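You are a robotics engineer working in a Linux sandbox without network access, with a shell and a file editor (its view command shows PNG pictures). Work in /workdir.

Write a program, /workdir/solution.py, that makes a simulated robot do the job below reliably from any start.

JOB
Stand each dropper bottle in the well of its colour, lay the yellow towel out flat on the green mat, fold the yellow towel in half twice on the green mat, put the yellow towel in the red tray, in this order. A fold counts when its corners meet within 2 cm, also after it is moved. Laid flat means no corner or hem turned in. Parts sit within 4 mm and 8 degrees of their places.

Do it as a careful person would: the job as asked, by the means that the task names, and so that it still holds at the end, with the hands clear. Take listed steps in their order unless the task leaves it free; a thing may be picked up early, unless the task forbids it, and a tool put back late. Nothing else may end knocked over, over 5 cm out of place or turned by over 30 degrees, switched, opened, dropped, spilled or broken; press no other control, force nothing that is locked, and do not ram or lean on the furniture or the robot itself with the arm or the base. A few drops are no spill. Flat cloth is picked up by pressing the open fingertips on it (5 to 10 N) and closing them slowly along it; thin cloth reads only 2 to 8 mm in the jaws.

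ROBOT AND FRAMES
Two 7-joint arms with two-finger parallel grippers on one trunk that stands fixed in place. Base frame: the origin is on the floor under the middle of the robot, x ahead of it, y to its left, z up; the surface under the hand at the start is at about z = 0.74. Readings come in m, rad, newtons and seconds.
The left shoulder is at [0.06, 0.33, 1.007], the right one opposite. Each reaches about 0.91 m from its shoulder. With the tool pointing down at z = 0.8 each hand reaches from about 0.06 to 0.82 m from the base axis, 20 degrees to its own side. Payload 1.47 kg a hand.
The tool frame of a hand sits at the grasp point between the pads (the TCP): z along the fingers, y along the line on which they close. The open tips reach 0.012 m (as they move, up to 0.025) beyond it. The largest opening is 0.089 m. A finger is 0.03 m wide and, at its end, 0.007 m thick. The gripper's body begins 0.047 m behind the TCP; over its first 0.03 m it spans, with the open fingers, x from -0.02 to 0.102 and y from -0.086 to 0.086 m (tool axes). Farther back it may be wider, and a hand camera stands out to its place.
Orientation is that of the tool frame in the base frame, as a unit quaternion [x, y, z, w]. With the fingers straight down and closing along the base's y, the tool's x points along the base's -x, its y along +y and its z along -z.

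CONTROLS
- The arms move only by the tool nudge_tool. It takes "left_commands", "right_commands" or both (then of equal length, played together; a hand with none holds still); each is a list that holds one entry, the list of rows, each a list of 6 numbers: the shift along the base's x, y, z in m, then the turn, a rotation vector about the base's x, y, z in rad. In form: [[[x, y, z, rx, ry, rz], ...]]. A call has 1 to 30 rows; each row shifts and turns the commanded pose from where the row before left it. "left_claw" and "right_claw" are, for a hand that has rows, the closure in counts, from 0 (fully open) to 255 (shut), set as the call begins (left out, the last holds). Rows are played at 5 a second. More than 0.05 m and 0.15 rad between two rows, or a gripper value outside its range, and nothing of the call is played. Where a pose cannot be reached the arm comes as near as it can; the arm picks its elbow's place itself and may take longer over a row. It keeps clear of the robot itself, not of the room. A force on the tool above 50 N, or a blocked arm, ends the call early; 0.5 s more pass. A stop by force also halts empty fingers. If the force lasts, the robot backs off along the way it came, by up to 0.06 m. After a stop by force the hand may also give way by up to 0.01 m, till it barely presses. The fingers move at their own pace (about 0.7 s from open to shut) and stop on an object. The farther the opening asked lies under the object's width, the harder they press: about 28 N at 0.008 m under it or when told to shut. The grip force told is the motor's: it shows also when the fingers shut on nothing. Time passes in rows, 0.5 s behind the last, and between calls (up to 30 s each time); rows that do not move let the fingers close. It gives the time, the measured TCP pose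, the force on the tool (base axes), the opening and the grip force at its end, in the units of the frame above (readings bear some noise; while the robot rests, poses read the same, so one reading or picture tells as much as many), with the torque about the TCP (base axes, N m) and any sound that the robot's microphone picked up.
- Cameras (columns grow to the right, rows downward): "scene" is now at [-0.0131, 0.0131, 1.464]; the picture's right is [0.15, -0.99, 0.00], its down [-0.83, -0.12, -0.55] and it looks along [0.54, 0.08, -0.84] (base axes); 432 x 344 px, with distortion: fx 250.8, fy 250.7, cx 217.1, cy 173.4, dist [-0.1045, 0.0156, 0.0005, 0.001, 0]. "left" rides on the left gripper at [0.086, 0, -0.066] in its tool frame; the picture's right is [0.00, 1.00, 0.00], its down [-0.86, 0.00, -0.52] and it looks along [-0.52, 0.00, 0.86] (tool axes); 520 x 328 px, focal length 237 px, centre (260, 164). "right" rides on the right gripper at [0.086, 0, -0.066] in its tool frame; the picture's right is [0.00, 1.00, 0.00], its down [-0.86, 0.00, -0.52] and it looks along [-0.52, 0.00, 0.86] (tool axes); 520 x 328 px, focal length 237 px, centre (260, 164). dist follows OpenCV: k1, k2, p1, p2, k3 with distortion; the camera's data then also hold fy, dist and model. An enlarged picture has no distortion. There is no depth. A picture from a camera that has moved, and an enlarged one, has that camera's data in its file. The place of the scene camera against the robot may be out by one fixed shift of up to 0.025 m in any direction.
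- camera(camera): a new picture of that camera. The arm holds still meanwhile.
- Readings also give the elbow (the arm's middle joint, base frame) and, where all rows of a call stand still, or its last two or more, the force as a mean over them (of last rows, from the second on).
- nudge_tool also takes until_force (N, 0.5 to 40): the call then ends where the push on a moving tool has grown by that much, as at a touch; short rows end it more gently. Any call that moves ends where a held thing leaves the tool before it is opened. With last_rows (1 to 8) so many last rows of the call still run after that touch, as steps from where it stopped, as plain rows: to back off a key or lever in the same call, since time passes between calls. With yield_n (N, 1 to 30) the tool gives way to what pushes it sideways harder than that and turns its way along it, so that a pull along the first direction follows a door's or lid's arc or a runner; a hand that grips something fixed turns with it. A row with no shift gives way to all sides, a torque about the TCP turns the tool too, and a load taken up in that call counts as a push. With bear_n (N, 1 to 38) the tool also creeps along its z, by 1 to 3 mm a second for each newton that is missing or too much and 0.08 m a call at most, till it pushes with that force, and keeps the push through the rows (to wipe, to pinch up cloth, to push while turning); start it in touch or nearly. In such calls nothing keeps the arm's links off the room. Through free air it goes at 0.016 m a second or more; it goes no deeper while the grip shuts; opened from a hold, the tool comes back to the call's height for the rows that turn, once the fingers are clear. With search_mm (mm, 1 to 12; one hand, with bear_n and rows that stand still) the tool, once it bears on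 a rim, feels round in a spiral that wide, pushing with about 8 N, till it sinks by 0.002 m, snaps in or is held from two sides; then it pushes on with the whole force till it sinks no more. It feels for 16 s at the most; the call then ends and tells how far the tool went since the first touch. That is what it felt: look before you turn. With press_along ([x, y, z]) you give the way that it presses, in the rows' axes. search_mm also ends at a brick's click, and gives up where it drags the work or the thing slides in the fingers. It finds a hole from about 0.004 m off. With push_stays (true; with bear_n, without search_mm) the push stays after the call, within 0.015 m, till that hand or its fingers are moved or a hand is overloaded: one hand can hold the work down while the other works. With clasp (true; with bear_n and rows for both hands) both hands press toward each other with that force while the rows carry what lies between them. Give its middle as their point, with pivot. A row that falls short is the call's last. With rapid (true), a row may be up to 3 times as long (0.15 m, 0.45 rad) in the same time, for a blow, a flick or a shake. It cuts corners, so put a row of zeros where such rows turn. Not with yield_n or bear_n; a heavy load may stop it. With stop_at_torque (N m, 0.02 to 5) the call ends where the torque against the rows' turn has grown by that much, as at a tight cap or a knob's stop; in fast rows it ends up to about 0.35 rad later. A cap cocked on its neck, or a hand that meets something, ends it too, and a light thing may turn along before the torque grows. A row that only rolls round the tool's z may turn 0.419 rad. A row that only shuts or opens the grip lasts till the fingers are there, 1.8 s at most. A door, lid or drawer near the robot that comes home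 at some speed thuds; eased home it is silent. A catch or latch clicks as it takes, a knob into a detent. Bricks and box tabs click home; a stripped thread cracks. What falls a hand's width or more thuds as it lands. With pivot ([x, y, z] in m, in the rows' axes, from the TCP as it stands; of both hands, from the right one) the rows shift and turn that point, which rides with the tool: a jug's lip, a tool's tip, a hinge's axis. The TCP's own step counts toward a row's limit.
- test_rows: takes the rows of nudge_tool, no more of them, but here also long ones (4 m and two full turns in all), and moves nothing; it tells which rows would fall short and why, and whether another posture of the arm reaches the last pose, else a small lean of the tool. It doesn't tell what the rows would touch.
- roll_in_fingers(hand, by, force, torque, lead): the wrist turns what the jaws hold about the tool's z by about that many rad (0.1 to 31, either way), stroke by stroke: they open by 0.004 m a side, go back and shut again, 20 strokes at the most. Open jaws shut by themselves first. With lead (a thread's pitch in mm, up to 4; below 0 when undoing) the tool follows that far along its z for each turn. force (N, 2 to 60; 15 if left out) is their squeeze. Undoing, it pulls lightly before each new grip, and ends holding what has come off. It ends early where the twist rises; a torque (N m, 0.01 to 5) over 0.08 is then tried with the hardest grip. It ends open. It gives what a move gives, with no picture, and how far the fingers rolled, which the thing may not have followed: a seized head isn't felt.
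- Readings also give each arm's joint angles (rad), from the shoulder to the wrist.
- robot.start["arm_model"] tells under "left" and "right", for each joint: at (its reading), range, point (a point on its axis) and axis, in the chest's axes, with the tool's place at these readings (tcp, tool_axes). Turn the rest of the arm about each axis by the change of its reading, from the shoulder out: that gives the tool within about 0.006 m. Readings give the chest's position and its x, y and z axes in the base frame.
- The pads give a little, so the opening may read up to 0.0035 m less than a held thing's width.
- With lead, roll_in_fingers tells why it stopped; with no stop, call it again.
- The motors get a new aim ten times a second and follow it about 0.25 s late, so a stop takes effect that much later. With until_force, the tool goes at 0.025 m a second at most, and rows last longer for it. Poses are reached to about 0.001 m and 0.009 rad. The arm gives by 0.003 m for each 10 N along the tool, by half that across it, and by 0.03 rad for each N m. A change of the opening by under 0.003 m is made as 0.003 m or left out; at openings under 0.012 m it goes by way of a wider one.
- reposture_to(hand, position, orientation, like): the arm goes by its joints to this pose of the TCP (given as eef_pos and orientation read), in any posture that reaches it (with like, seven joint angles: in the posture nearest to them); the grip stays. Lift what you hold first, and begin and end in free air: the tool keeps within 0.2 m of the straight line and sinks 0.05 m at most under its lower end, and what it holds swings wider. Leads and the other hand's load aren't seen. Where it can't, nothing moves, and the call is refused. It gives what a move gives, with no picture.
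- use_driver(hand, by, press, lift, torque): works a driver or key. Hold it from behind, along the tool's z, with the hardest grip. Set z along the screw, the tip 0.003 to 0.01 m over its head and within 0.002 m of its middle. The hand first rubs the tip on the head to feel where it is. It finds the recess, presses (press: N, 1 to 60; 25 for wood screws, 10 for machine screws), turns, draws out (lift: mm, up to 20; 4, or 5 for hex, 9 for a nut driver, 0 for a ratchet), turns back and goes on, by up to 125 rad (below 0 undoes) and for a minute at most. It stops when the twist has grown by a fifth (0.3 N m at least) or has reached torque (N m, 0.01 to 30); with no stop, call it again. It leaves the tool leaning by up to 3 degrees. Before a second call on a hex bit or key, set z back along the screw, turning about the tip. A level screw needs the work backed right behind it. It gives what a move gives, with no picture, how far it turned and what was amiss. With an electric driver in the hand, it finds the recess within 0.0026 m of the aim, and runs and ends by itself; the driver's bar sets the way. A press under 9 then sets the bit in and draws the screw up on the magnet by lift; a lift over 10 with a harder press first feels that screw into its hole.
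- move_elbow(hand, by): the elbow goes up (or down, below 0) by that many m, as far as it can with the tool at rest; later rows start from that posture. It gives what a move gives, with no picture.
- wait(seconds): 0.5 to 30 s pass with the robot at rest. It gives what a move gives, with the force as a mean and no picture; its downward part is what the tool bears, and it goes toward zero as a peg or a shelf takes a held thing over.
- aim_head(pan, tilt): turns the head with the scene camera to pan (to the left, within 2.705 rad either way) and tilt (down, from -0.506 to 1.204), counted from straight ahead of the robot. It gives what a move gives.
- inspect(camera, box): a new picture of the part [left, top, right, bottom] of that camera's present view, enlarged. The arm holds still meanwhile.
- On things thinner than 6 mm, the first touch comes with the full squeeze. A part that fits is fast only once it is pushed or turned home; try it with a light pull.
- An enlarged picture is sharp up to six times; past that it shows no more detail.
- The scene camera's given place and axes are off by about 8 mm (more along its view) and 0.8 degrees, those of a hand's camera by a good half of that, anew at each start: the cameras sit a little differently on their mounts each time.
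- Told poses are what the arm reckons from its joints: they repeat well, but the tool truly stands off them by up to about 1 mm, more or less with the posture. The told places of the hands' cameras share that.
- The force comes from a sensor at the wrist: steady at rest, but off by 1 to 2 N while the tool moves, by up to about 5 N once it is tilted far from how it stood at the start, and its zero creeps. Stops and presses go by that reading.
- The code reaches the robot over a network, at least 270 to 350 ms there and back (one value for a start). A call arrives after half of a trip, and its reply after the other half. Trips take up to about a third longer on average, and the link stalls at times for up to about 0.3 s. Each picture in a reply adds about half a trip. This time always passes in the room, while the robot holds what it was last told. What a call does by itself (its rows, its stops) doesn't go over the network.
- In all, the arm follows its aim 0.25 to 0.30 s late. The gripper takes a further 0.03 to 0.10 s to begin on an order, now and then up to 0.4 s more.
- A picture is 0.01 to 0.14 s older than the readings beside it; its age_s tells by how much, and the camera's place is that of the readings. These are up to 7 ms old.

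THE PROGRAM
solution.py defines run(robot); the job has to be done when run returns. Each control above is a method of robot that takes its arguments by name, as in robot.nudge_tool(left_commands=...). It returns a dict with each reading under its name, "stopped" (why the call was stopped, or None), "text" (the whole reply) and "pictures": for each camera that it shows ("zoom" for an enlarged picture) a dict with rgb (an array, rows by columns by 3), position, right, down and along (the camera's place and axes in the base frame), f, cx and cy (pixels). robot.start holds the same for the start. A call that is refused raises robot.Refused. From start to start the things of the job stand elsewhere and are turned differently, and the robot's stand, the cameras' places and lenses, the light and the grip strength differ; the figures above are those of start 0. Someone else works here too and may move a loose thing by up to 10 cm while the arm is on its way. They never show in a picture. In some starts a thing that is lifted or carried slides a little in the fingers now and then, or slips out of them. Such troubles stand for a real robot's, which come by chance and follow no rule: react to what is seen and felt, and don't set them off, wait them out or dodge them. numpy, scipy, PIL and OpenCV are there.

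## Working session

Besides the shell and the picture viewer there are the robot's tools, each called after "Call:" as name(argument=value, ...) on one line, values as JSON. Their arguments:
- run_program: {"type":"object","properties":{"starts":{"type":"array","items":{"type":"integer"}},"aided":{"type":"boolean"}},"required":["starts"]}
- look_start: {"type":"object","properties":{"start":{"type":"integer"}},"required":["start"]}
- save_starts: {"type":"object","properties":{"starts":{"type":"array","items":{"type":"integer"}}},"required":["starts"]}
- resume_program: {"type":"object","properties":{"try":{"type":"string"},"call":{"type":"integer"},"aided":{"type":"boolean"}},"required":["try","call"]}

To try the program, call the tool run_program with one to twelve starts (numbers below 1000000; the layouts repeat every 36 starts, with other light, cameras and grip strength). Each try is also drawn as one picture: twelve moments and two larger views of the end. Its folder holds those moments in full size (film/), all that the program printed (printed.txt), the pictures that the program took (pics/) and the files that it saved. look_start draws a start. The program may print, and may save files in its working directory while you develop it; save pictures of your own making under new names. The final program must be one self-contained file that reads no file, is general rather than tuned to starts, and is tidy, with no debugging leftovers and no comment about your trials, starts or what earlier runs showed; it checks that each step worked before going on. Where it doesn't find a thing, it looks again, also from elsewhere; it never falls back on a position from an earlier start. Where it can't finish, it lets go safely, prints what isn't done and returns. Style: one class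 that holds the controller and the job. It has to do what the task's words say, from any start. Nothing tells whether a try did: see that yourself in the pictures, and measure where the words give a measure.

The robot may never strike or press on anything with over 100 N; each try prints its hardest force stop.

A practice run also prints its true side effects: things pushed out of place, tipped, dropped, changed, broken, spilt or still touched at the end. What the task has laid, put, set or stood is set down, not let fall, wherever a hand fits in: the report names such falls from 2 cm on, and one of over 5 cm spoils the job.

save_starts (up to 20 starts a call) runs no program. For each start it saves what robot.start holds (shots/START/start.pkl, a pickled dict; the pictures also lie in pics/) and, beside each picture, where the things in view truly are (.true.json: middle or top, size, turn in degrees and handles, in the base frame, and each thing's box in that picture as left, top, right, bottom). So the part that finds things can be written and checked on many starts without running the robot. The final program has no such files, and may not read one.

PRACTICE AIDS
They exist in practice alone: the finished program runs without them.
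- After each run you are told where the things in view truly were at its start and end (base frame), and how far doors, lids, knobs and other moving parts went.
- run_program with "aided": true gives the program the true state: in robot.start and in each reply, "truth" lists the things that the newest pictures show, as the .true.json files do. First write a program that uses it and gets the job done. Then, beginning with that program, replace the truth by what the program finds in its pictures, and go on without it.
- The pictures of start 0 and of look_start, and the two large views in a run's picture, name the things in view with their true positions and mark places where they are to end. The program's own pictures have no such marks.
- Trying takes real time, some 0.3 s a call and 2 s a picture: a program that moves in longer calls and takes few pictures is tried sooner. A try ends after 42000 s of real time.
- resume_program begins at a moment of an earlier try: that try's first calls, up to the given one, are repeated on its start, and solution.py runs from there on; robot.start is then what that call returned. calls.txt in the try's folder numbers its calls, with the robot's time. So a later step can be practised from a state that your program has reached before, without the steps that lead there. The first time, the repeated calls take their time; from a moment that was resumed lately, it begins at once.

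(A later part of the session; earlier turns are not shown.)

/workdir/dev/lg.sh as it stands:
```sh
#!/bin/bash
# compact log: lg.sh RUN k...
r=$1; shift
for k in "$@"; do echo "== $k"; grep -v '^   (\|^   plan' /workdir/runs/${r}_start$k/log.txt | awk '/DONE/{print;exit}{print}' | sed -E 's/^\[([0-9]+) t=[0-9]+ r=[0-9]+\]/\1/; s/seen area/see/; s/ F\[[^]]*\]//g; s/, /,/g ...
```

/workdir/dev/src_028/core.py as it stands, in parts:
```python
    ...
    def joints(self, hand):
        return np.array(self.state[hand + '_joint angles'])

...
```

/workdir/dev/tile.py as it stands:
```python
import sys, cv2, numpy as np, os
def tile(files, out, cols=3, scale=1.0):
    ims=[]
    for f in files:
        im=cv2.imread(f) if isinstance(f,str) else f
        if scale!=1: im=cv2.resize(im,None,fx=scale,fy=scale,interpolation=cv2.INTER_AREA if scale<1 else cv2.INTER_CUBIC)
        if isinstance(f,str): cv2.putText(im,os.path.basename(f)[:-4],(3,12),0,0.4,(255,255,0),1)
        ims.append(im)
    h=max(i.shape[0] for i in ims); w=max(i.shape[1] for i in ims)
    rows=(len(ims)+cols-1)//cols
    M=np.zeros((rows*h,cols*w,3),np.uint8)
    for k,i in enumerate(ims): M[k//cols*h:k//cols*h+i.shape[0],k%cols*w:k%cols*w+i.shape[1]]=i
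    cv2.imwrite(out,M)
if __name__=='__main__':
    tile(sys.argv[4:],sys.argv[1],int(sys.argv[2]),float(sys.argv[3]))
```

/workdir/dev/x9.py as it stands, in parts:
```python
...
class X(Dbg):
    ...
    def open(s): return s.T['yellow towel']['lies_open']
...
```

```bash
cd /workdir; cat src/bottles.py
```

```text
    # ------------------------------------------- seeing the stand and bottles

    def wells(self, stand=None, yaw=None):
        """The middles of the rings round the wells."""
        stand, yaw = (self.stand, self.stand_yaw) if stand is None else (stand, yaw)
        return Rotation.from_rotvec(yaw * UP).apply(WELLS) + stand

    def ring_map(self, picture, points):
        """How well a plain ring is centred on each point of a level raster of 1 mm, and its colour."""
        tones = self.sample(picture, points, 'tones')
        radii = np.hypot(*np.mgrid[-22:23, -22:23])

        def mean(image, inner, outer):
            band = np.float32((radii >= inner) & (radii <= outer))
            return cv2.filter2D(np.nan_to_num(image), -1, band / band.sum())

        ring = mean(tones, 14.5, 18)
        blotchy = np.sqrt(np.maximum((mean(tones ** 2, 14.5, 18) - ring ** 2).sum(-1), 0))
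        contrast = np.minimum(*(np.linalg.norm(ring - mean(tones, *band), axis=-1) for band in ((9, 12), (20, 22))))
        return np.maximum(contrast - blotchy, 0) / (contrast + 0.05), ring

    def spot_stand(self, pictures, least):
        """Finds the stand roughly by its pattern of rings, of which so many must show at least."""
        centre, maps = self.mat + [0.1, 0.25], np.zeros((len(WELLS), 300, 300), np.float32)
        for picture, height in product(pictures, set(WELLS[:, 2])):
            rings, tones = self.ring_map(picture, self.grid(centre, 0.2995, 0.001, self.table_z + height))
            for well in np.flatnonzero(WELLS[:, 2] == height):
                unlike = 0 if self.well_colours is None else np.linalg.norm(tones - self.tones(self.well_colours[well]), axis=-1)
                maps[well] += cv2.dilate(rings / (1 + (unlike / 0.3) ** 4), np.ones((3, 3)))[::2, ::2]
        best, found = least * len(pictures), None
        for yaw in np.radians(np.arange(-180, 180, 2)):
            shifts = np.round(self.wells(np.zeros(3), yaw)[:, :2] / 0.002).astype(int)
            total = sum(np.roll(rings, -shift, (0, 1)) for rings, shift in zip(maps, shifts))
            if total.max() > best:
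                best, cell = total.max(), np.array(np.unravel_index(total.argmax(), total.shape))
                found = np.array([*(centre - 0.2995 + 0.002 * cell), self.table_z]), yaw
        if found:
            self.stand, self.stand_yaw = found
        return bool(found)

    def ring_fit(self, picture, centres, gap):
        """For sets of ring middles, the contrast across the rings' outer edges."""
        radial = np.c_[self.towards(np.arange(32) * np.pi / 16).T, np.zeros(32)]
        inner, outer = (self.sample(picture, centres[..., None, :] + (RING_RADIUS + by) * radial, 'tones')
                        for by in (-gap, gap))
        return np.nan_to_num(np.sqrt(np.linalg.norm(inner - outer, axis=-1))).mean((-1, -2))

    def fit_stand(self, pictures):
        """Makes the stand's rough place exact."""
        def misfit(values, gap):
            centres = self.wells([*values[:2], self.table_z], 10 * values[2])
            return -sum(self.ring_fit(picture, centres, gap) for picture in pictures)

        values = np.r_[self.stand[:2], self.stand_yaw / 10]
        for gap in (0.003, 0.0015, 0.0007):
            simplex = values + np.r_[np.zeros((1, 3)), gap * np.eye(3)]
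            values = minimize(misfit, values, (gap,), 'Nelder-Mead', options=dict(initial_simplex=simplex, xatol=2e-5)).x
        self.stand, self.stand_yaw = np.array([*values[:2], self.table_z]), 10 * values[2]

    def ring_colours(self, pictures):
        """The colours that the pictures show on the rings; NaN where they show none."""
        bands = self.wells()[:, None] + 0.0163 * np.c_[self.towards(np.arange(32) * np.pi / 16).T, np.zeros(32)]
        colours = np.hstack([self.sample(picture, bands) for picture in pictures])
        return np.ma.median(np.ma.masked_invalid(colours), 1).filled(np.nan)

    def at_stand(self, points, margin):
        return (self.beyond(points, self.stand, self.stand_yaw, STAND_HALF) < margin).all(-1)

    def on_bottles(self, picture, feet, axes, spots, out=0.0):
        """Spots (height, radius, angle) on bottles with these feet and axes, moved outwards by out."""
        axes = np.broadcast_to(axes, feet.shape)[:, None]
        sight = self.eye(picture)[:3, 3] - feet[:, None]
        front = self.unit(sight - (sight * axes).sum(-1, keepdims=True) * axes)
        heights, radii, angles = np.reshape(spots, (-1, 3)).T[..., None]
        radial = np.cos(angles) * front + np.sin(angles) * np.cross(axes, front)
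        return feet[:, None] + (heights - 0.7 * out * (heights == 0)) * axes + (radii + out) * radial

    def bottle_fit(self, picture, feet, axes=UP):
        """How well a shape of one colour stands out at each of the feet, and its colour."""
        core = [(0.04, 0.0125, 0), (0.047, 0.012, 0), (0.057, 0.0086, 0)]
        colours = np.median(self.sample(picture, self.on_bottles(picture, feet, axes, core), 'tones'), 1)
        within, without = (
            np.linalg.norm(self.sample(picture, self.on_bottles(picture, feet, axes, BOTTLE_OUTLINE, out), 'tones')
                           - colours[:, None], axis=-1) for out in (-0.0045, 0.003))
        parts = np.nan_to_num((without - within) / (without + within + 0.15)).reshape(len(feet), 4, -1).mean(2)
        return (parts.mean(1) + parts.min(1)) / 2, colours

    def edge_fit(self, picture, feet, axes, spots, gap=0.0005):
        """The contrast across the outline of a bottle at each of the feet."""
        inner, outer = (self.sample(picture, self.on_bottles(picture, feet, axes, spots, out), 'tones')
                        for out in (-gap, gap))
        return np.nan_to_num(np.sqrt(np.linalg.norm(inner - outer, axis=-1))).mean(1)

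    def mismatch(self, colour):
        """How unlike a bottle's colour is to that of each well; its flanks get other light than a ring."""
        gains = np.linspace(0.65, 1.25, 13)[:, None]
        tones = self.tones(gains[..., None] * [1, 0.97, 0.88] * (self.well_colours - 11))
        return (np.linalg.norm(tones - colour, axis=-1) + 0.2 * np.abs(gains - 0.9)).min(0)

    def ground(self, places):
        return np.where(self.on_mat(places), self.mat_z, self.table_z)

    def bottles_at(self, places, axis):
        """The feet of bottles that stand (axis up) or lie with their middles over places."""
        feet = places - BOTTLE_HEIGHT / 2 * axis
        feet[..., 2] = self.ground(places) + BOTTLE_RADIUS * (1 - axis[2])
        return feet

    def level_axes(self, angles):
        return np.c_[self.towards(np.asarray(angles)).T, np.zeros(len(angles))]

    def spot_bottles(self, pictures, lying):
        """Foot, axis, fit and colour of whatever looks like a bottle in the two clearest views."""
        axes = self.level_axes(np.arange(24) * np.pi / 12) if lying else [UP]
        places = self.grid(self.mat + [0.05, 0.17], [0.33, 0.3], 0.004 if lying else 0.003, self.table_z)
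        for picture in pictures:
            if ('fits', lying) not in picture:
                fits = [self.bottle_fit(picture, self.bottles_at(rows, axis), axis)[0]
                        for axis in axes for rows in np.array_split(places.reshape(-1, 3), 12)]
                picture['fits', lying] = ndimage.maximum_filter(np.concatenate(fits).reshape(-1, *places.shape[:2]), (1, 2, 2))
        fits = np.sort([picture['fits', lying] for picture in pictures], 0)[-2:].sum(0)
        fits[:, self.at_stand(places, 0.008) | (places[..., 1] > self.wall_y - 0.015) | (places[..., 0] < self.front_x + 0.008)] = 0
        for place, as_lying in self.refuted:
            fits[:, np.linalg.norm((places - place)[..., :2], axis=-1) < 0.012 * (as_lying == lying)] = 0
        found = []
        while len(found) < 22 and fits.max() > 0.3:
            index, *cell = np.unravel_index(fits.argmax(), fits.shape)
            place, axis = places[tuple(cell)], axes[index]
            fits[:, np.linalg.norm(places - place, axis=-1) < 0.023] = 0
            feet = self.bottles_at(self.grid(place, 0.004, 0.001, 0).reshape(-1, 3), axis)
            fit, colours = map(np.array, zip(*(self.bottle_fit(picture, feet, axis) for picture in pictures)))
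            best = np.sort(fit, 0)[-2:].sum(0).argmax()
            clearest = np.argsort(-fit[:, best])[:2]
            found.append((feet[best], axis, fit[clearest, best].mean(), np.nan_to_num(colours[clearest, best]).mean(0)))
        return found

    def match_bottles(self, found, wells):
        """Notes for each of the wells where its bottle stands or lies; True if all are found beyond doubt."""
        costs = np.reshape([self.mismatch(colour)[wells] - fit for *_, fit, colour in found], (-1, len(wells)))
        pairs = linear_sum_assignment(np.minimum(costs, 0.0))
        matched = {wells[k]: found[i] for i, k in zip(*pairs) if costs[i, k] < 0.0}
        self.feet = {well: foot for well, (foot, axis, *_) in matched.items() if axis[2]}
        self.fallen = {well: (foot, axis) for well, (foot, axis, *_) in matched.items() if not axis[2]}
        return (costs[pairs] < -0.13).sum() == len(wells)

    def unlike_rings(self, pictures):
        """For each ring, how far its colour in the pictures is from that of its well."""
        return np.linalg.norm(self.tones(self.ring_colours(pictures)) - self.tones(self.well_colours), axis=1)

    def check_stand(self):
        """Looks closely at the stand, and reads its wells' colours the first time; False if it is not there."""
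        pictures = []
        for yaws, tilts in (((0, 0.4), (SIGHT, 0.55, 0.8)), ((1.0, 0.6, 1.4), (0.7, 0.9, 0.5))):
            if self.look_at('left', self.stand + 0.04 * UP, 0.25, yaws, tilts):
                pictures.append(self.enlarge('left', self.stand + 1.6 * (self.wells() - self.stand)))
        if not pictures or (self.well_colours is None and not self.spot_stand(pictures, 4.5)):
            return False
        self.fit_stand(pictures)
        if self.well_colours is None:
            self.well_colours = self.ring_colours(pictures)
        return np.median(self.unlike_rings(pictures)) < 0.25

    def survey_stand(self):
        """Finds the stand, also where it has been moved."""
        if self.stand is not None and self.check_stand():
            return True
        return any(self.look_at('left', [*(self.mat + offset), self.table_z], 0.34, (0, 0.4), (SIGHT, 0.55, 0.8))
                   and self.spot_stand([self.shoot('left')], 1.5) and self.check_stand()
                   for offset in ((0.1, 0.25), (-0.1, 0.25), (0.25, 0.15), (0.0, 0.0)))

    def survey_bottles(self, wells, fallen_too):
        """Looks for the bottles of these wells, from more and more places while some are missing."""
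        side, near, over = ((1.4, 1.1, 0.8), (0.8, 0.6, 1.0)), ((0.3, 0.0, 0.7), (0.8, 0.6, 1.0)), ((0, 0.4), (-0.1, 0.1, SIGHT))
        views = [((-0.06, 0.3), 0.36, side), ((-0.08, 0.28), 0.33, near), ((0.08, 0.37), 0.3, near),
                 ((-0.14, 0.3), 0.3, over), ((0.06, 0.38), 0.32, side), ((-0.18, 0.3), 0.3, side),
                 ((0.0, 0.05), 0.36, near), ((0.0, 0.05), 0.36, side), ((0.25, 0.25), 0.34, near), ((0.22, 0.3), 0.34, side)]
        pictures, self.feet, self.fallen = [], {}, {}
        for offset, distance, aims in views:
            if self.look_at('left', [*(self.mat + offset), self.table_z + 0.03], distance, *aims):
                pictures.append(self.shoot('left'))
                if len(pictures) > 2:
                    found = self.spot_bottles(pictures, False) + (self.spot_bottles(pictures, True) if fallen_too else [])
                    if self.match_bottles(found, wells):
                        return

    # ---------------------------------------------------- handling the bottles

    def seats(self):
        return self.wells() - WELL_DEPTH * UP

    def cap_pose(self, foot, yaw, tilt, above=0.0):
        """The tool pose that holds the cap of a bottle standing at foot, or so far above it."""
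        pose = self.frame(foot + (CAP_FOOT + above) * UP, yaw, tilt)
        return self.moved(pose, -self.tip_reach(0.017) * pose[:3, 2])

    def finger_room(self, pose, well):
        """How far the open fingers stay from the stand and from all bottles but that of a well."""
        spots = [(x, side * (CAP_OPENING / 2 + thick), z) for side in (-1, 1) for x in (-0.015, 0, 0.015)
                 for thick, z in ((0, 0.025), (0.007, 0.025), (0.014, 0.013), (0.014, 0.0), (0.018, -0.02))]
        points = np.array(spots) @ pose[:3, :3].T + pose[:3, 3]
        others = [foot for k, foot in self.feet.items() if k != well] + [self.seats()[k] for k in self.racked]
        room = 0.05
        for offsets in (points - foot for foot in others):
            radii = np.interp(offsets[:, 2], [0.046, 0.052, 0.064, 0.067, 0.079, 0.09], [0.0125, 0.009, 0.009, 0.004, 0.003, -0.05])
            room = min(room, (np.linalg.norm(offsets[:, :2], axis=1) - radii).min())
        over = points[self.at_stand(points, 0.003)]
        for point in over:
            nearest = self.wells()[np.linalg.norm(self.wells()[:, :2] - point[:2], axis=1).argmin()]
            room = min(room, point[2] - nearest[2])
        return room

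    def headroom(self, well):
        """The height over the table that clears all bottles up to the row of a well."""
        return self.seats()[self.racked + [well], 2].max() - self.table_z + BOTTLE_HEIGHT + 0.015

    def bottle_plan(self, well):
        """Plans to lift a bottle by its cap and to lower it into its well."""
        foot, seat, height = self.feet[well], self.seats()[well], self.headroom(well)

        def easiest(place, tilt, yaws, count):
            costs = [self.squeeze(self.finger_room(self.cap_pose(place, yaw, tilt), well), 0.0015, 0.005)
                     + 0.15 * abs(yaw) for yaw in yaws]
            return sorted(zip(costs, yaws))[:count]

        for tilts, spacing, count in (((0.0, 0.25, 0.5), 30, 7), ((-0.45, -0.2, 0.12, 0.38, 0.6), 20, 18)):
            paths, costs = [], []
            for tilt in tilts:
                for (pick_cost, pick), (drop_cost, drop) in product(
                        easiest(foot, tilt, np.radians(np.arange(-180, 180, spacing)), count),
                        easiest(seat, tilt, np.radians([0, 40, -40, 80, -80]), count // 3)):
                    paths.append([self.cap_pose(foot, pick, tilt, height - 0.04), self.cap_pose(foot, pick, tilt),
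                                  self.cap_pose(foot, pick, tilt, height),
                                  self.cap_pose(seat, drop, tilt, height - seat[2] + self.table_z),
                                  self.cap_pose(seat, drop, tilt)])
                    costs.append(pick_cost + drop_cost + 1.5 * abs(tilt))
            plan = self.plan({'left': (paths, costs)})
            if plan:
                return plan
        return None

    def is_bottle(self, well, fit, colour):
        """Whether a shape is good enough for a bottle, and its colour that of this well rather than another's."""
        unlike = self.mismatch(colour)
        return fit > 0.15 and unlike[well] < min(0.42, np.delete(unlike, self.racked).min(initial=1) + 0.1)

    def aim_at_bottle(self, well):
        """The exact foot of a bottle below the hand; None if it is no longer there."""
        foot = self.feet[well]
        picture = self.enlarge('left', foot + np.array(list(product((-0.036, 0.036), (-0.036, 0.036), (0, 0.08)))))
        feet = self.bottles_at(self.grid(foot, 0.018, 0.001, 0).reshape(-1, 3), UP)
        fit, colours = self.bottle_fit(picture, feet)
        if not self.is_bottle(well, fit.max(), colours[fit.argmax()]):
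            return None
        spots = np.r_[BOTTLE_TOP, BOTTLE_FLANKS]
        foot = feet[np.argmax(fit + 2 * self.edge_fit(picture, feet, UP, spots, 0.001))]
        feet = self.grid(foot, 0.002, 0.0001, foot[2]).reshape(-1, 3)
        return feet[self.edge_fit(picture, feet, UP, spots, 0.0004).argmax()]

    def holds_bottle(self):
        return self.width('left') > 0.012 and self.held is not None and self.state['left_grip_force'] > 5

    def held_foot(self):
        return self.pose('left')[:3, :3] @ self.held + self.pose('left')[:3, 3]

    def aim_at_well(self, well, reach):
        """Corrects the stand's place from a picture of a well, and gives the picture; None if the stand has moved."""
        ring = self.wells()[well]
        picture = self.enlarge('left', np.array(list(product((-0.05, 0.05), (-0.05, 0.05), (0,)))) + [[ring], [self.held_foot()]])
        shifts = self.grid([0, 0], reach, reach / 20, 0).reshape(-1, 1, 3)
        near = np.linalg.norm(self.wells() - ring, axis=1) < 0.06
        fit = self.ring_fit(picture, self.wells()[near] + shifts, reach / 8) + self.ring_fit(picture, ring + shifts, reach / 8)
        shift, unlike = shifts[fit.argmax(), 0], np.sort(self.unlike_rings([picture])[near])[0]
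        if fit.max() < 1.4 * np.median(fit) or np.linalg.norm(shift) > 0.003 or not unlike < 0.45:
            return None
        self.stand = self.stand + shift
        return picture

    def sink(self, depth, speed):
        """Lowers the left hand gently; True if what it holds touches on the way."""
        self.shift(['left'], -depth * UP, speed=speed, until_force=3)
        return bool(self.state['stopped'])

    def insert(self, well):
        """Lowers the held bottle to the floor of its well, feeling round for it if it meets the rim."""
        self.shift(['left'], self.wells()[well] + 0.008 * UP - self.held_foot(), speed=0.15, settle=1)
        picture = self.aim_at_well(well, 0.004)
        if picture is None:
            return False
        across = self.pose('left')[:3, 1]
        ahead, offsets = np.cross(across, UP), np.linspace(-0.0025, 0.0025, 26)
        self.held[1] += offsets[self.edge_fit(picture, self.held_foot() + offsets[:, None] * across, UP, BOTTLE_FLANKS).argmax()]
        ring = self.wells()[well]
        for probe in PROBES:
            x, y = self.bias + probe
            over = self.moved(self.pose('left'), ring + x * ahead + y * across - self.held_foot())
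            self.move({'left': [self.moved(over, 0.008 * UP)]}, speed=0.05)
            if not self.sink(0.014, 0.012) and not self.sink(WELL_DEPTH - 0.009, 0.025):
                self.sink(0.012, 0.008)
            if not self.holds_bottle():
                return False
            if self.held_foot()[2] < ring[2] - 0.5 * WELL_DEPTH:
                self.bias = np.clip(self.bias + 0.6 * probe, -0.002, 0.002)
                return True
            self.shift(['left'], (ring[2] + 0.008 - self.held_foot()[2]) * UP, speed=0.05)
        return False

    def release_bottle(self, well):
        """Opens the fingers and lifts them clear of all bottles."""
        self.stay(['left'], opening=min(self.width('left') + 0.015, JAW_SPAN))
        self.held = None
        rise = max(self.table_z + self.headroom(well) + 0.039 - self.pose('left')[2, 3], 0.03)
        self.leave({'left': [self.moved(self.pose('left'), rise * UP)]})

    def free_spots(self):
        """Places on the mat where a bottle can be set down."""
        others = [*self.feet.values(), *(foot + 0.04 * axis for foot, axis in self.fallen.values())]
        spots = [np.array([*(self.mat + [x, y]), self.mat_z]) for y in (0.06, -0.02) for x in (-0.09, 0.0, 0.09)]
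        return [spot for spot in spots if all(np.linalg.norm(other - spot) > 0.08 for other in others)] or spots

    def set_bottle_down(self, well):
        """Stands the held bottle on a free spot of the mat, to take it anew."""
        self.shift(['left'], (self.table_z + self.headroom(well) - self.held_foot()[2]) * UP, speed=0.1)
        pose, foot = self.pose('left'), self.held_foot()
        for spot in sorted(self.free_spots(), key=lambda spot: abs(spot[0] - 0.55)):
            path = [self.moved(pose, spot - foot + height * UP) for height in (foot[2] - spot[2], 0.015)]
            if self.follow('left', self.joints('left')[None], np.array([[pose, *path]]))[1][0] < 0.002:
                self.move({'left': path}, speed=0.15)
                break
        self.sink(self.held_foot()[2] - self.table_z + 0.01, 0.012)
        self.release_bottle(well)

    def rack_bottle(self, well, plan):
        """Takes a bottle to its well; False if that fails on the way."""
        if not self.enter(plan, CAP_OPENING):
            return False
        path, foot = plan['left']['path'], self.aim_at_bottle(well)
        if foot is not None:
            grip, lifted = (self.moved(pose, foot - self.feet[well]) for pose in path[1:3])
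            if self.move({'left': [self.moved(grip, 0.03 * UP), grip]}, speed=0.1, settle=1):
                self.stay(['left'], opening=0.01)
                self.held = (foot - self.pose('left')[:3, 3]) @ self.pose('left')[:3, :3] * [1, 0, 1]
        if not self.holds_bottle():
            self.refuted.append((self.feet[well], False))
            return False
        del self.feet[well]
        if (self.move({'left': [lifted, path[3]]}, speed=0.2, settle=1) and self.holds_bottle()
                and self.aim_at_well(well, 0.006) and self.insert(well)):
            self.racked.append(well)
            self.release_bottle(well)
            return True
        if self.holds_bottle():
            self.set_bottle_down(well)
        return False

    def aim_at_fallen(self, well):
        """The exact foot and axis of a lying bottle, seen from above; None if it is not there."""
        foot, axis = self.fallen[well]
        middle = foot + BOTTLE_HEIGHT / 2 * axis
        if not self.look_at('left', middle, 0.26, (0, 0.6, 1.2), (SIGHT, 0.55, 0.1, 0.8)):
            return None
        picture = self.enlarge('left', middle + np.array(list(product((-0.065, 0.065), (-0.065, 0.065), (0,)))))
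        for reach, turns in ((0.02, np.arange(48) * np.pi / 24), (0.004, np.linspace(-0.12, 0.12, 13))):
            places = self.grid(middle, reach, reach / 10, 0).reshape(-1, 3)
            fits = []
            for turned in self.level_axes(self.heading(axis) + turns):
                feet = self.bottles_at(places, turned)
                fit, colours = self.bottle_fit(picture, feet, turned)
                score = fit + self.edge_fit(picture, feet, turned, BOTTLE_PROFILE, reach / 20 + 0.0005)
                k = score.argmax()
                fits.append((score[k], fit[k], colours[k], places[k], feet[k], turned))
            _, fit, colour, middle, foot, axis = max(fits, key=lambda entry: entry[0])
        return (foot, axis) if self.is_bottle(well, fit, colour) else None

    def side_grip(self, foot, axis, turn, tilt):
        """The pose and opening for a lying bottle, taken by its flanks or (turned across) by its ends."""
        by_ends = abs(np.sin(turn)) > 0.5
        along, width, opening = (BOTTLE_HEIGHT / 2, BOTTLE_HEIGHT, JAW_SPAN) if by_ends else (0.026, 2 * BOTTLE_RADIUS, 0.042)
        tips = self.frame(foot + along * axis + (0.002 + 0.015 * abs(np.sin(tilt)) - BOTTLE_RADIUS) * UP,
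                          self.heading(-axis) + turn, tilt)
        rim = np.array(list(product((-0.015, 0.015), (-opening / 2 - 0.007, opening / 2 + 0.007), (0,), (1,)))) @ tips.T
        return None if self.at_stand(rim, -0.001).any() else self.moved(tips, -self.tip_reach(width) * tips[:3, 2]), opening

    def fallen_plan(self, foot, axis):
        """Plans to stand a lying bottle on the mat, or else to lay it there for a better grip."""
        slanted = [(0.0, 0.9), (np.pi, -0.6)]
        by_flanks, by_ends = (list(product((turn, turn + np.pi), (0, 0.25, -0.25, 0.5, -0.5))) for turn in (0, np.pi / 2))
        for grips in (slanted, by_flanks, by_ends):
            options, costs, upright = [], [], grips is slanted
            yaws = np.radians(np.arange(-180, 180, 45) if upright else (180, 135, -135))
            for (turn, tilt), spot, yaw in product(grips, self.free_spots()[:3], yaws):
                grip, opening = self.side_grip(foot, axis, turn, tilt)
                if grip is not None:
                    swing = (Rotation.from_rotvec((yaw - self.heading(axis)) * UP)
                             * Rotation.from_rotvec(upright * np.pi / 2 * np.cross(axis, UP)))
                    new_axis = UP if upright else self.level_axes([yaw])[0]
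                    rest = self.bottles_at(spot, new_axis)
                    down = self.moved(grip, turn=swing.as_rotvec(), to=rest + swing.apply(grip[:3, 3] - foot))
                    options.append(([self.moved(grip, 0.13 * UP), grip, self.moved(grip, 0.14 * UP),
                                     self.moved(down, 0.14 * UP), down], opening, rest, new_axis))
                    costs.append(abs(tilt) + 0.3 * np.cos(yaw) + 3 * abs(spot[0] - 0.55))
            plan = options and self.plan({'left': ([option[0] for option in options], costs)})
            if plan:
                return plan, *options[plan['left']['index']]
        return None

    def right_bottle(self, well):
        """Takes a fallen bottle to the mat; False if that fails."""
        found, (foot, axis) = self.aim_at_fallen(well), self.fallen.pop(well)
        self.boxes['stand'] = (self.stand, self.stand_yaw, STAND_HALF, STAND_HEIGHT)
        planned = found and self.fallen_plan(*found)
        del self.boxes['stand']
        if not planned:
            self.refuted.append((foot + BOTTLE_HEIGHT / 2 * axis, True))
            return False
        plan, path, opening, rest, axis = planned
        if not (self.enter(plan, opening) and self.move({'left': [self.moved(path[1], 0.035 * UP)]}, speed=0.1)):
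            return False
        self.sink(0.035, 0.02)
        self.stay(['left'], opening=opening - 0.025)
        self.held = (found[0] - path[1][:3, 3]) @ path[1][:3, :3]
        arrived = self.holds_bottle() and self.move({'left': [*path[2:4], self.moved(path[4], 0.012 * UP)]}, speed=0.15, settle=1)
        if self.holds_bottle():
            self.sink(self.pose('left')[2, 3] - path[4][2, 3] + 0.008, 0.012)
        self.release_bottle(well)
        if arrived and axis[2]:
            self.feet[well] = rest
        elif arrived:
            self.fallen[well] = rest, axis
        return arrived

    def next_bottle(self):
        """Racks a standing bottle or else takes up a fallen one; False if none is left or it fails."""
        for well in sorted(self.feet):
            plan = self.bottle_plan(well)
            if plan:
                return self.rack_bottle(well, plan)
        return bool(self.fallen) and self.right_bottle(min(self.fallen))

    def filled_wells(self):
        """The wells in which a bottle of their colour is seen to stand."""
        pictures = []
        for yaws in ((0.0, 0.3), (1.0, 0.7, 1.3)):
            if self.look_at('left', self.stand + 0.08 * UP, 0.26, yaws, (0.45, SIGHT, 0.6, 0.8)):
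                pictures.append(self.enlarge('left', self.stand + 1.7 * (self.wells() - self.stand) + [[0 * UP], [0.06 * UP]]))
        filled = set()
        for well, seat in enumerate(self.seats()):
            feet = self.grid(seat, 0.004, 0.0005, seat[2]).reshape(-1, 3)
            for picture in pictures:
                fit = self.edge_fit(picture, feet, UP, BOTTLE_TOP)
                colour = self.bottle_fit(picture, feet[[fit.argmax()]])[1][0]
                if fit.max() > 1.3 * np.median(fit) and self.mismatch(colour)[well] < 0.45:
                    filled.add(well)
                    break
        return filled

    def rack_bottles(self):
        """Stands all bottles in their wells, looking anew whenever something fails."""
        wells = set(range(len(WELLS)))
        for attempt in range(14):
            if not self.survey_stand():
                return False
            wanted = sorted(wells - set(self.racked) or wells - self.filled_wells())
            if not wanted:
                return True
            self.survey_bottles(wanted, attempt > 0)
            if not self.feet and not self.fallen:
                if wells == self.filled_wells() | set(self.racked):
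                    return True
                self.refuted = []
            for _ in range(3 * len(wanted)):
                if not self.next_bottle():
                    break
            self.held = None
            self.rise(['left'])
        return False
```

```bash
cd /workdir; grep -h '^   (' runs/028_start21/log.txt | head -20 | cut -c1-250; python3 - <<'E'
import numpy as np
from numpy import array, float64
for l in open('/workdir/runs/028_start21/joints.txt'):
    n,c,o,k=eval(l)
    if 44<=n<=49 or 64<=n<=70 or 146<=n<=150: print(n,c,round(o['time'],1),o['left_eef_pos'],o['left_width'],o['left_grip_force'],o['left_ft_force'],k if c=='nudge_tool' else '')
E
```

```text
   (48 nudge_tool) stopped in row 4 (left hand): the held thing left the tool; the commanded pose is now the measured one
   (149 nudge_tool) stopped in row 4 (left hand): the held thing left the tool; the commanded pose is now the measured one
   (266 nudge_tool) stopped in row 1 (left hand): the held thing left the tool; the commanded pose is now the measured one
44 nudge_tool 83.7 [0.5168, 0.3264, 0.8788] 0.032 0.1 [-0.3, 0.0, -0.4] {'left_commands': (3, [0.017, 0.001, -0.109, -0.004, -0.102, -0.002]), 'left_claw': 163}
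46 nudge_tool 86.1 [0.5115, 0.3241, 0.8189] 0.032 0.0 [0.1, 0.2, -0.2] {'left_commands': (5, [-0.005, -0.002, -0.06, 0.002, -0.002, 0.002])}
47 nudge_tool 87.6 [0.5115, 0.324, 0.8191] 0.0168 13.8 [0.1, 0.0, -0.2] {'left_commands': (1, [0.0, 0.0, 0.0, 0.0, 0.0, 0.0]), 'left_claw': 226}
48 nudge_tool 89.1 [0.5229, 0.3209, 0.9187] 0.0097 0.2 [-0.2, 0.1, -0.1] {'left_commands': (9, [0.173, -0.066, 0.1, 0.002, 0.002, 0.002])}
49 nudge_tool 90.2 [0.5226, 0.3209, 0.94] 0.0097 0.1 [0.2, -0.3, -0.5] {'left_commands': (1, [0.0, 0.0, 0.022, 0.0, 0.0, 0.0])}
64 nudge_tool 123.7 [0.4685, 0.2498, 0.8785] 0.0324 0.2 [0.1, 0.2, -0.3] {'left_commands': (3, [-0.031, -0.075, -0.107, -0.004, -0.098, 0.002]), 'left_claw': 163}
66 nudge_tool 126.1 [0.4703, 0.2473, 0.82] 0.0324 0.0 [0.2, 0.2, -0.1] {'left_commands': (5, [0.001, -0.002, -0.059, 0.006, -0.004, 0.002])}
67 nudge_tool 128.3 [0.4702, 0.2471, 0.8202] 0.0168 22.1 [0.2, 0.1, 0.1] {'left_commands': (1, [0.0, 0.0, 0.0, 0.0, 0.0, 0.0]), 'left_claw': 226}
68 nudge_tool 131.2 [0.684, 0.3007, 0.918] 0.0168 22.1 [0.1, 0.2, -0.3] {'left_commands': (10, [0.214, 0.053, 0.099, -0.0, 0.006, -0.004])}
70 nudge_tool 133.4 [0.686, 0.3002, 0.8527] 0.0168 22.2 [0.3, 0.0, -0.2] {'left_commands': (4, [0.002, -0.0, -0.066, 0.0, 0.0, 0.0])}
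147 nudge_tool 265.8 [0.7253, 0.4327, 0.8156] 0.032 0.1 [0.4, -0.1, -0.1] {'left_commands': (6, [-0.003, -0.002, -0.076, 0.004, -0.006, 0.0])}
148 nudge_tool 267.0 [0.7251, 0.4332, 0.8156] 0.0168 13.2 [0.3, 0.1, 0.1] {'left_commands': (1, [0.0, 0.0, 0.0, 0.0, 0.0, 0.0]), 'left_claw': 226}
149 nudge_tool 268.8 [0.7244, 0.418, 0.9319] 0.0099 0.1 [0.5, -0.1, -0.1] {'left_commands': (8, [-0.007, -0.112, 0.116, -0.0, 0.002, -0.524])}
150 nudge_tool 270.7 [0.6691, 0.2997, 0.94] 0.0888 0.0 [0.6, 0.0, -0.4] {'left_commands': (4, [-0.055, -0.118, 0.009, -0.042, 0.177, -0.451]), 'left_claw': 0}
```

```bash
cd /workdir; python3 - <<'E'
import numpy as np,glob
from numpy import array, float64
for k in (21,5,13,30):
    L=[eval(l) for l in open(f'/workdir/runs/028_start{k}/joints.txt')]
    out=[]
    for a,b in zip(L,L[1:]):
        if a[1]=='nudge_tool' and a[3].get('left_claw')==226 and a[2]['left_width']>0.012:
            out.append(f"{a[0]}:{a[2]['left_grip_force']}->{b[2]['left_grip_force']}")
    print(k,' '.join(out))
E
grep -c "left the tool" runs/02[678]*/log.txt | grep -v ':0'; for k in 5 13 30; do grep "left the tool" runs/028_start$k/log.txt | cut -c1-100; done
```

```text
21 47:13.8->0.2 67:22.1->22.1 84:13.9->13.9 106:12.9->13.4 120:21.4->21.6 134:14.2->13.5 148:13.2->0.1 167:13.9->14.1 187:13.8->14.1 201:13.3->13.2 215:13.5->13.6 235:13.5->13.6
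5 56:16.8->16.7 73:17.1->16.9 144:17.1->16.6 158:16.7->16.8 172:16.1->16.9 187:16.3->17.0 222:16.8->16.5 236:16.3->16.8 250:16.7->17.0 267:16.6->16.7 282:16.5->15.7 364:16.6->16.4 403:17.0->16.2
13 61:16.4->16.9 104:16.6->16.4 142:16.8->0.0 174:16.9->16.9 188:16.2->17.0 202:16.6->17.0 216:16.9->16.7 248:17.2->17.1 280:16.3->16.7 306:16.4->16.9 320:16.7->17.1 382:18.6->18.8 423:16.9->16.9
30 54:21.7->21.2 87:21.7->21.8 101:22.5->22.1 116:22.1->22.3 130:22.1->21.7 176:22.0->21.6 190:22.6->21.8 203:21.8->22.2 248:22.1->22.3 262:22.8->21.7 312:21.9->21.8
runs/026_start4/log.txt:1
runs/026_start7/log.txt:1
runs/027_start18/log.txt:3
runs/027_start21/log.txt:1
runs/027_start4/log.txt:1
runs/027_start9/log.txt:2
runs/028_start0/log.txt:2
runs/028_start13/log.txt:2
runs/028_start17/log.txt:1
runs/028_start18/log.txt:2
runs/028_start21/log.txt:3
runs/028_start22/log.txt:2
runs/028_start24/log.txt:6
runs/028_start3/log.txt:2
runs/028_start4/log.txt:1
   (143 nudge_tool) stopped in row 4 (left hand): the held thing left the tool; the commanded pose i
   (626 nudge_tool) stopped in row 3 (left hand): the held thing left the tool; the commanded pose i
```

```bash
cd /workdir; sed -i 's/cut -c1/sed -E "s\/np.float64\/\/g; s\/array\/\/g; s\/\\{.name.*\/\/" | cut -c1/' dev/lg.sh; W=130 dev/lg.sh 028 5 13 30 | grep -v 'well shift\|touch after\|stand True' | awk '!/^[0-9]+ aim [a-z]+ err/' | head -170
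```

```text
== 5
33 survey True [0.41,0.025] 0.473 -0.230
51 found 11+0/11 {'purple': 4,'yellow': 1,'white': 6,'blue': 8,'green': 4,'red': 0,'pink': 3,'orange': 1,'black': 4,'brown': 3,'te
76 DROPPED
76 FAILED black (([0.381,0.323,0.753]),90) | l [0.426,0.321,0.858] w0.0099
105 found 9+1/10 {'yellow': 4,'red': 3,'purple': 4,'blue': 4,'orange': 1,'pink': 3,'green': 5,'teal': 6,'black': 29}{'brown': ([0.
110 FAILED black (([0.381,0.323,0.753]),90) | l [0.4,0.325,0.817] w0.0099
139 found 9+0/10 {'red': 3,'yellow': 3,'purple': 4,'blue': 8,'pink': 3,'orange': 1,'green': 6,'teal': 7,'brown': 1}{}
190 DROPPED
190 FAILED blue (([0.157,0.321,0.769]),29) | l [0.215,0.297,0.856] w0.0099
217 found 5+1/7 {'red': 3,'yellow': 2,'green': 5,'orange': 1,'teal': 6}{'black': ([0.601,0.178,0.752],(([0.381,0.323,0.753]),90))}
330 FAILED red (([0.497,0.082,0.78 ]),0) | l [0.488,0.082,0.909] w0.0321
360 found 1+1/3 {'red': 1}{'black': ([0.38,0.324,0.752],(([0.381,0.323,0.753]),90))}
377 aim fallen black err [0.1,0.9,-1.4] axis 177 
386 righted black True standing False
389 aim fallen black err [-1.1,-0.1,-1.4] axis 134 
398 righted black True standing True
442 found 0+0/1 {}{}
448 filled [0,1,2,3,4,6,7,8,9,10] racked [0,1,2,3,4,6,7,8,9,10]
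476 found 0+0/1 {}{}
482 filled [0,1,2,3,4,6,7,8,9,10] racked [0,1,2,3,4,6,7,8,9,10]
510 found 0+0/1 {}{}
516 filled [0,1,2,3,4,6,7,8,9,10] racked [0,1,2,3,4,6,7,8,9,10]
544 found 0+0/1 {}{}
550 filled [0,1,2,3,4,6,7,8,9,10] racked [0,1,2,3,4,6,7,8,9,10]
578 found 0+0/1 {}{}
584 filled [0,1,2,3,4,6,7,8,9,10] racked [0,1,2,3,4,6,7,8,9,10]
612 found 0+0/1 {}{}
618 filled [0,1,2,3,4,6,7,8,9,10] racked [0,1,2,3,4,6,7,8,9,10]
646 found 0+0/1 {}{}
652 filled [0,1,2,3,4,6,7,8,9,10] racked [0,1,2,3,4,6,7,8,9,10]
680 found 0+0/1 {}{}
686 filled [0,1,2,3,4,6,7,8,9,10] racked [0,1,2,3,4,6,7,8,9,10]
714 found 0+0/1 {}{}
720 filled [0,1,2,3,4,6,7,8,9,10] racked [0,1,2,3,4,6,7,8,9,10]
720 BOTTLES False bias [1.3,0.0]
== 13
28 survey True [0.661,0.075] 0.473 -0.228
56 found 10+0/11 {'blue': 1,'teal': 2,'white': 2,'red': 2,'yellow': 3,'pink': 3,'orange': 2,'purple': 2,'green': 6,'black': 22}{}
73 aim black NONE tilt 0.60
73 FAILED black (([0.567,0.49 ,0.778]),0) | l [0.546,0.499,0.874] w0.0319
99 found 8+0/10 {'blue': 0,'teal': 2,'red': 3,'yellow': 3,'pink': 3,'orange': 4,'purple': 1,'green': 6}{}
107 DROPPED
107 FAILED pink (([0.607,0.394,0.753]),90) | l [0.532,0.376,0.858] w0.0101
137 found 9+1/10 {'blue': 4,'teal': 2,'red': 2,'yellow': 3,'orange': 5,'brown': 166,'purple': 2,'green': 7,'black': 2}{'pink': ([0
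143 FAILED black (([0.599,0.537,0.751]),90) | l [0.565,0.476,0.915] w0.0101
169 found 7+1/10 {'blue': 1,'teal': 1,'yellow': 2,'red': 2,'orange': 3,'purple': 2,'green': 7}{'pink': ([0.849,0.212,0.752],(([0.6
251 DROPPED
251 FAILED yellow (([0.606,0.346,0.778]),0) | l [0.612,0.372,0.855] w0.0095
275 found 3+2/6 {'yellow': 2,'red': 2,'orange': 3}{'pink': ([0.603,0.396,0.752],(([0.606,0.396,0.753]),90)),'black': ([0.598,0.529
332 aim fallen black err [2.0,-1.0,1.2] axis -0 
332 righted black False standing False
356 found 0+1/3 {}{'pink': ([0.605,0.395,0.752],(([0.606,0.396,0.753]),90))}
359 aim fallen pink err [0.8,-0.2,-0.8] axis 26 
367 righted pink True standing False
369 aim fallen pink err [0.6,-0.0,-0.8] axis 135 
377 righted pink True standing True
418 found 1+0/2 {'brown': 3}{}
468 found 0+0/1 {}{}
473 filled [0,1,2,3,4,5,6,7,8,9,10] racked [0,2,3,4,5,6,7,8,9,10]
473 BOTTLES True bias [0.7,-0.9]
476 tray True [0.877,-0.232] [0.877,-0.232,0.744]
479 see 0.0193 at [-0.087,-0.288] [158,110,174,93] s28.5 b2.60 | open 0.23 gaps [61,69,94,95,129,141]
480 SPREAD a3 c54 apart 0.173 way 1.0
492   p {'l': 0.0059,'r': 0.0059}
514 see 0.0244 at [-0.085,0.012] [131,170,96,217] s36.9 b2.50 | open 0.28 gaps [58,86,119,124,168,171]
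515 SPREAD d42 c49 apart 0.242 way 1.0
523   p {'l': 0.0101,'r': 0.0112}
544 see 0.0253 at [-0.077,-0.004] [108,200,77,272] s47.6 b2.39 | open 0.29 gaps [44,112,140,151,168,171]
545 SPREAD d55 c54 apart 0.273 way 1.0
551   p {'l': 0.0056,'r': 0.0045}
572 see 0.0211 at [-0.088,0.022] [72,251,55,278] s44.7 b2.31 | open 0.25 gaps [37,94,131,140,158,178]
573 SPREAD d73 c73 apart 0.250 way -1.0
581   p {'l': 0.0067,'r': 0.0067}
602 see 0.0272 at [0.001,-0.009] [91,215,73,223] s67.0 b2.17 | open 0.31 gaps [67,91,98,111,129,172]
603 SPREAD a61 c50 apart 0.248 way 1.0
611   p {'l': 0.0056,'r': 0.012}
633 see 0.0281 at [-0.103,0.003] [103,176,175,211] s49.8 b2.77 | open 0.32 gaps [59,136,143,145,154,197]
633 HALT
== 30
31 survey True [0.56,0.025] 0.474 -0.227
49 found 11+0/11 {'purple': 3,'orange': 2,'teal': 3,'blue': 2,'yellow': 4,'white': 2,'pink': 1,'red': 5,'black': 2,'brown': 7,'gre
57 DROPPED
57 FAILED white (([0.65 ,0.233,0.016]),86) | l [0.387,0.326,0.858] w0.0096
82 found 10+1/11 {'teal': 2,'purple': 2,'orange': 3,'blue': 2,'pink': 5,'yellow': 1,'red': 6,'black': 5,'green': 5,'brown': 2}{'wh
133 DROPPED
133 FAILED purple (([0.55 ,0.379,0.753]),90) | l [0.47,0.367,0.859] w0.0096
150 found 7+1/8 {'orange': 2,'teal': 3,'blue': 3,'yellow': 2,'red': 1,'green': 3,'white': 197}{'purple': ([0.548,0.382,0.752],(([0
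154 FAILED white (([0.657,0.224,0.013]),90) | l [0.54,0.378,0.819] w0.0099
171 found 6+2/8 {'orange': 1,'teal': 2,'blue': 2,'yellow': 2,'red': 1,'green': 3}{'purple': ([0.548,0.382,0.752],(([0.55 ,0.379,0.
206 DROPPED
206 FAILED green (([0.569,0.315,0.753]),90) | l [0.571,0.352,0.859] w0.0096
223 found 4+2/6 {'orange': 1,'yellow': 1,'red': 3,'white': 211}{'purple': ([0.544,0.395,0.752],(([0.544,0.395,0.752]),90)),'green'
226 aim white NONE tilt 0.00
226 FAILED white (([0.657,0.224,0.013]),90) | l [0.532,0.394,0.894] w0.0315
243 found 3+3/6 {'orange': 1,'yellow': 2,'red': 1}{'purple': ([0.544,0.395,0.752],(([0.544,0.395,0.752]),90)),'green': ([0.571,0.3
328 aim fallen white err [-309.1,-172.4,739.0] axis 89 
335 righted white False standing False
362 found 0+3/3 {}{'purple': ([0.546,0.394,0.752],(([0.543,0.393,0.753]),90)),'green': ([0.571,0.315,0.752],(([0.569,0.315,0.753])
365 aim fallen white err [-290.5,-212.4,739.0] axis 90 
371 righted white False standing False
397 found 0+3/3 {}{'purple': ([0.546,0.394,0.752],(([0.543,0.393,0.753]),90)),'green': ([0.571,0.314,0.752],(([0.569,0.315,0.753])
400 aim fallen white err [-290.5,-185.0,739.0] axis 90 
406 righted white False standing False
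432 found 0+3/3 {}{'purple': ([0.546,0.394,0.752],(([0.543,0.393,0.753]),90)),'green': ([0.571,0.315,0.752],(([0.569,0.315,0.753])
435 aim fallen white err [-290.3,-175.2,739.0] axis 89 
442 righted white False standing False
467 found 0+3/3 {}{'purple': ([0.545,0.394,0.752],(([0.543,0.393,0.753]),90)),'green': ([0.571,0.314,0.752],(([0.569,0.315,0.753])
470 aim fallen white err [-290.5,-184.2,739.0] axis 90 
476 righted white False standing False
502 found 0+3/3 {}{'purple': ([0.545,0.394,0.752],(([0.543,0.393,0.753]),90)),'green': ([0.571,0.314,0.752],(([0.569,0.315,0.753])
505 aim fallen white NONE 
505 righted white False standing False
536 found 0+3/3 {}{'purple': ([0.546,0.394,0.752],(([0.543,0.393,0.753]),90)),'green': ([0.571,0.315,0.752],(([0.569,0.315,0.753])
539 aim fallen white err [-308.7,-57.2,739.0] axis 88 
546 righted white False standing False
576 found 0+3/3 {}{'purple': ([0.545,0.394,0.752],(([0.543,0.393,0.753]),90)),'green': ([0.571,0.314,0.752],(([0.569,0.315,0.753])
578 aim fallen white NONE 
578 righted white False standing False
605 found 0+3/3 {}{'purple': ([0.545,0.393,0.752],(([0.543,0.393,0.753]),90)),'green': ([0.571,0.314,0.752],(([0.569,0.315,0.753])
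607 aim fallen white err [-309.7,-191.4,739.0] axis 89 
614 righted white False standing False
615 BOTTLES False bias [0.1,-2.0]
```

```bash
cd /workdir
cat dev/off.py; ls runs/028_start0 | head -50; ls runs/028_start*/*side.pkl
```

```text
"offline helpers"
import sys,pickle,types,numpy as np,cv2,glob,json,os
sys.path.insert(0,'/workdir/dev')
from tile import tile
def module():
    parts=[p for p in ('head','core','vision','survey','bottles','towel','fold','tail') if os.path.exists(f'/workdir/src/{p}.py')]
    m=types.ModuleType('sol'); exec(compile(''.join(open(f'/workdir/src/{p}.py').read() for p in parts),'sol','exec'),m.__dict__); return m
M=module()
def job(k=3):
    r=types.SimpleNamespace(start=pickle.load(open(f'/workdir/shots/{k}/start.pkl','rb')),Refused=Exception)
    r.camera=lambda camera: dict(r.start)
    return M.Job(r)
def things(k):
    T={}
    for cam in ('scene','left','right'):
        for t in json.load(open(f'/workdir/shots/{k}/pics/000_{cam}.true.json'))['things']: T.setdefault(t['name'],{}).update(t)
    return T
def load(run,pat='*'):
    D=[pickle.load(open(f,'rb'))|{'file':f} for f in sorted(glob.glob(f'/workdir/runs/{run}/d*_{pat}.pkl'))]
    for d in D:
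        for v in d.values():
            if isinstance(v,dict) and 'rgb' in v: v['tones']=M.Job.tones(v['rgb'])
    return D
def bgr(p): return np.ascontiguousarray(p['rgb'][...,::-1])
def show(ims,cols=3,scale=1.0): tile(ims,'/workdir/dev/v.png',cols,scale)
def draw(j,t,corners=None,c=None,half=0.22,marks=(),text=''):
    c=j.mat if c is None else c
    pts=j.grid(c,half,0.001,j.mat_z+0.002); im=np.nan_to_num(j.sample(t['picture'],pts))[::-1,::-1,::-1].astype(np.uint8).copy(); n=im.shape[0]
    P=lambda p: (int(round(n-1-(p[1]-pts[0,0,1])*1000)),int(round(n-1-(p[0]-pts[0,0,0])*1000)))
    for p in t['outline'][::6]: cv2.circle(im,P(p),0,(255,0,255),-1)
    for x in j.tips(t):
        cv2.line(im,P(x['place']-0.004*j.towards(x['inward'])),P(x['place']-0.012*j.towards(x['inward'])),(255,255,255),1); cv2.putText(im,'%d'%min(9,x['rating']*10),P(x['place']-0.022*j.towards(x['inward'])+[-.004,.004]),0,0.4,(255,255,255),1)
    for i,p in enumerate(corners if corners is not None else []): cv2.circle(im,P(p),3,(0,0,255),1); cv2.putText(im,'abcd'[i],P(np.array(p[:2])+[0,-.005]),0,0.4,(0,0,255),1)
    for p in marks: cv2.circle(im,P(p),9,(255,128,0),1)
    cv2.putText(im,text,(3,14),0,0.45,(255,255,255),1)
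    return im
def pics(run,cam='*'):
    out={}
    for f in sorted(glob.glob(f'/workdir/runs/{run}/pics/*_{cam}.png')):
        p=json.load(open(f[:-3]+'json')); p['rgb']=cv2.imread(f)[...,::-1].copy(); told=np.eye(4)
        told[:3,:3]=M.Rotation.from_matrix(np.column_stack([p[k] for k in ('right','down','along')])).as_matrix(); told[:3,3]=p['position']
        n,c=os.path.basename(f)[:-4].split('_')[:2]; out[int(n),c]=dict(p,told=told,camera=c,tones=M.Job.tones(p['rgb']))
    return out
NAMES='white black brown pink purple blue teal green yellow orange red'.split()
np.set_printoptions(precision=4,suppress=True,linewidth=170)
calls.txt
d001_towel.pkl
d002_marks.pkl
d003_towel.pkl
d004_marks.pkl
d005_towel.pkl
d006_marks.pkl
d007_towel.pkl
d008_marks.pkl
d009_towel.pkl
d010_towel.pkl
d011_marks.pkl
d012_towel.pkl
d013_towel.pkl
d014_marks.pkl
d015_towel.pkl
d016_towel.pkl
d017_marks.pkl
d018_towel.pkl
d019_towel.pkl
d020_grip.pkl
d021_grip.pkl
d022_towel.pkl
d023_grip.pkl
d024_grip.pkl
d025_towel.pkl
d026_side.pkl
d027_side.pkl
d028_towel.pkl
film
film.png
joints.txt
log.txt
pics
printed.txt
solution.py
runs/028_start0/d026_side.pkl
runs/028_start0/d027_side.pkl
runs/028_start1/d015_side.pkl
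runs/028_start1/d016_side.pkl
runs/028_start17/d030_side.pkl
runs/028_start17/d031_side.pkl
runs/028_start18/d021_side.pkl
runs/028_start18/d022_side.pkl
runs/028_start24/d032_side.pkl
runs/028_start24/d033_side.pkl
runs/028_start4/d035_side.pkl
runs/028_start4/d036_side.pkl
```

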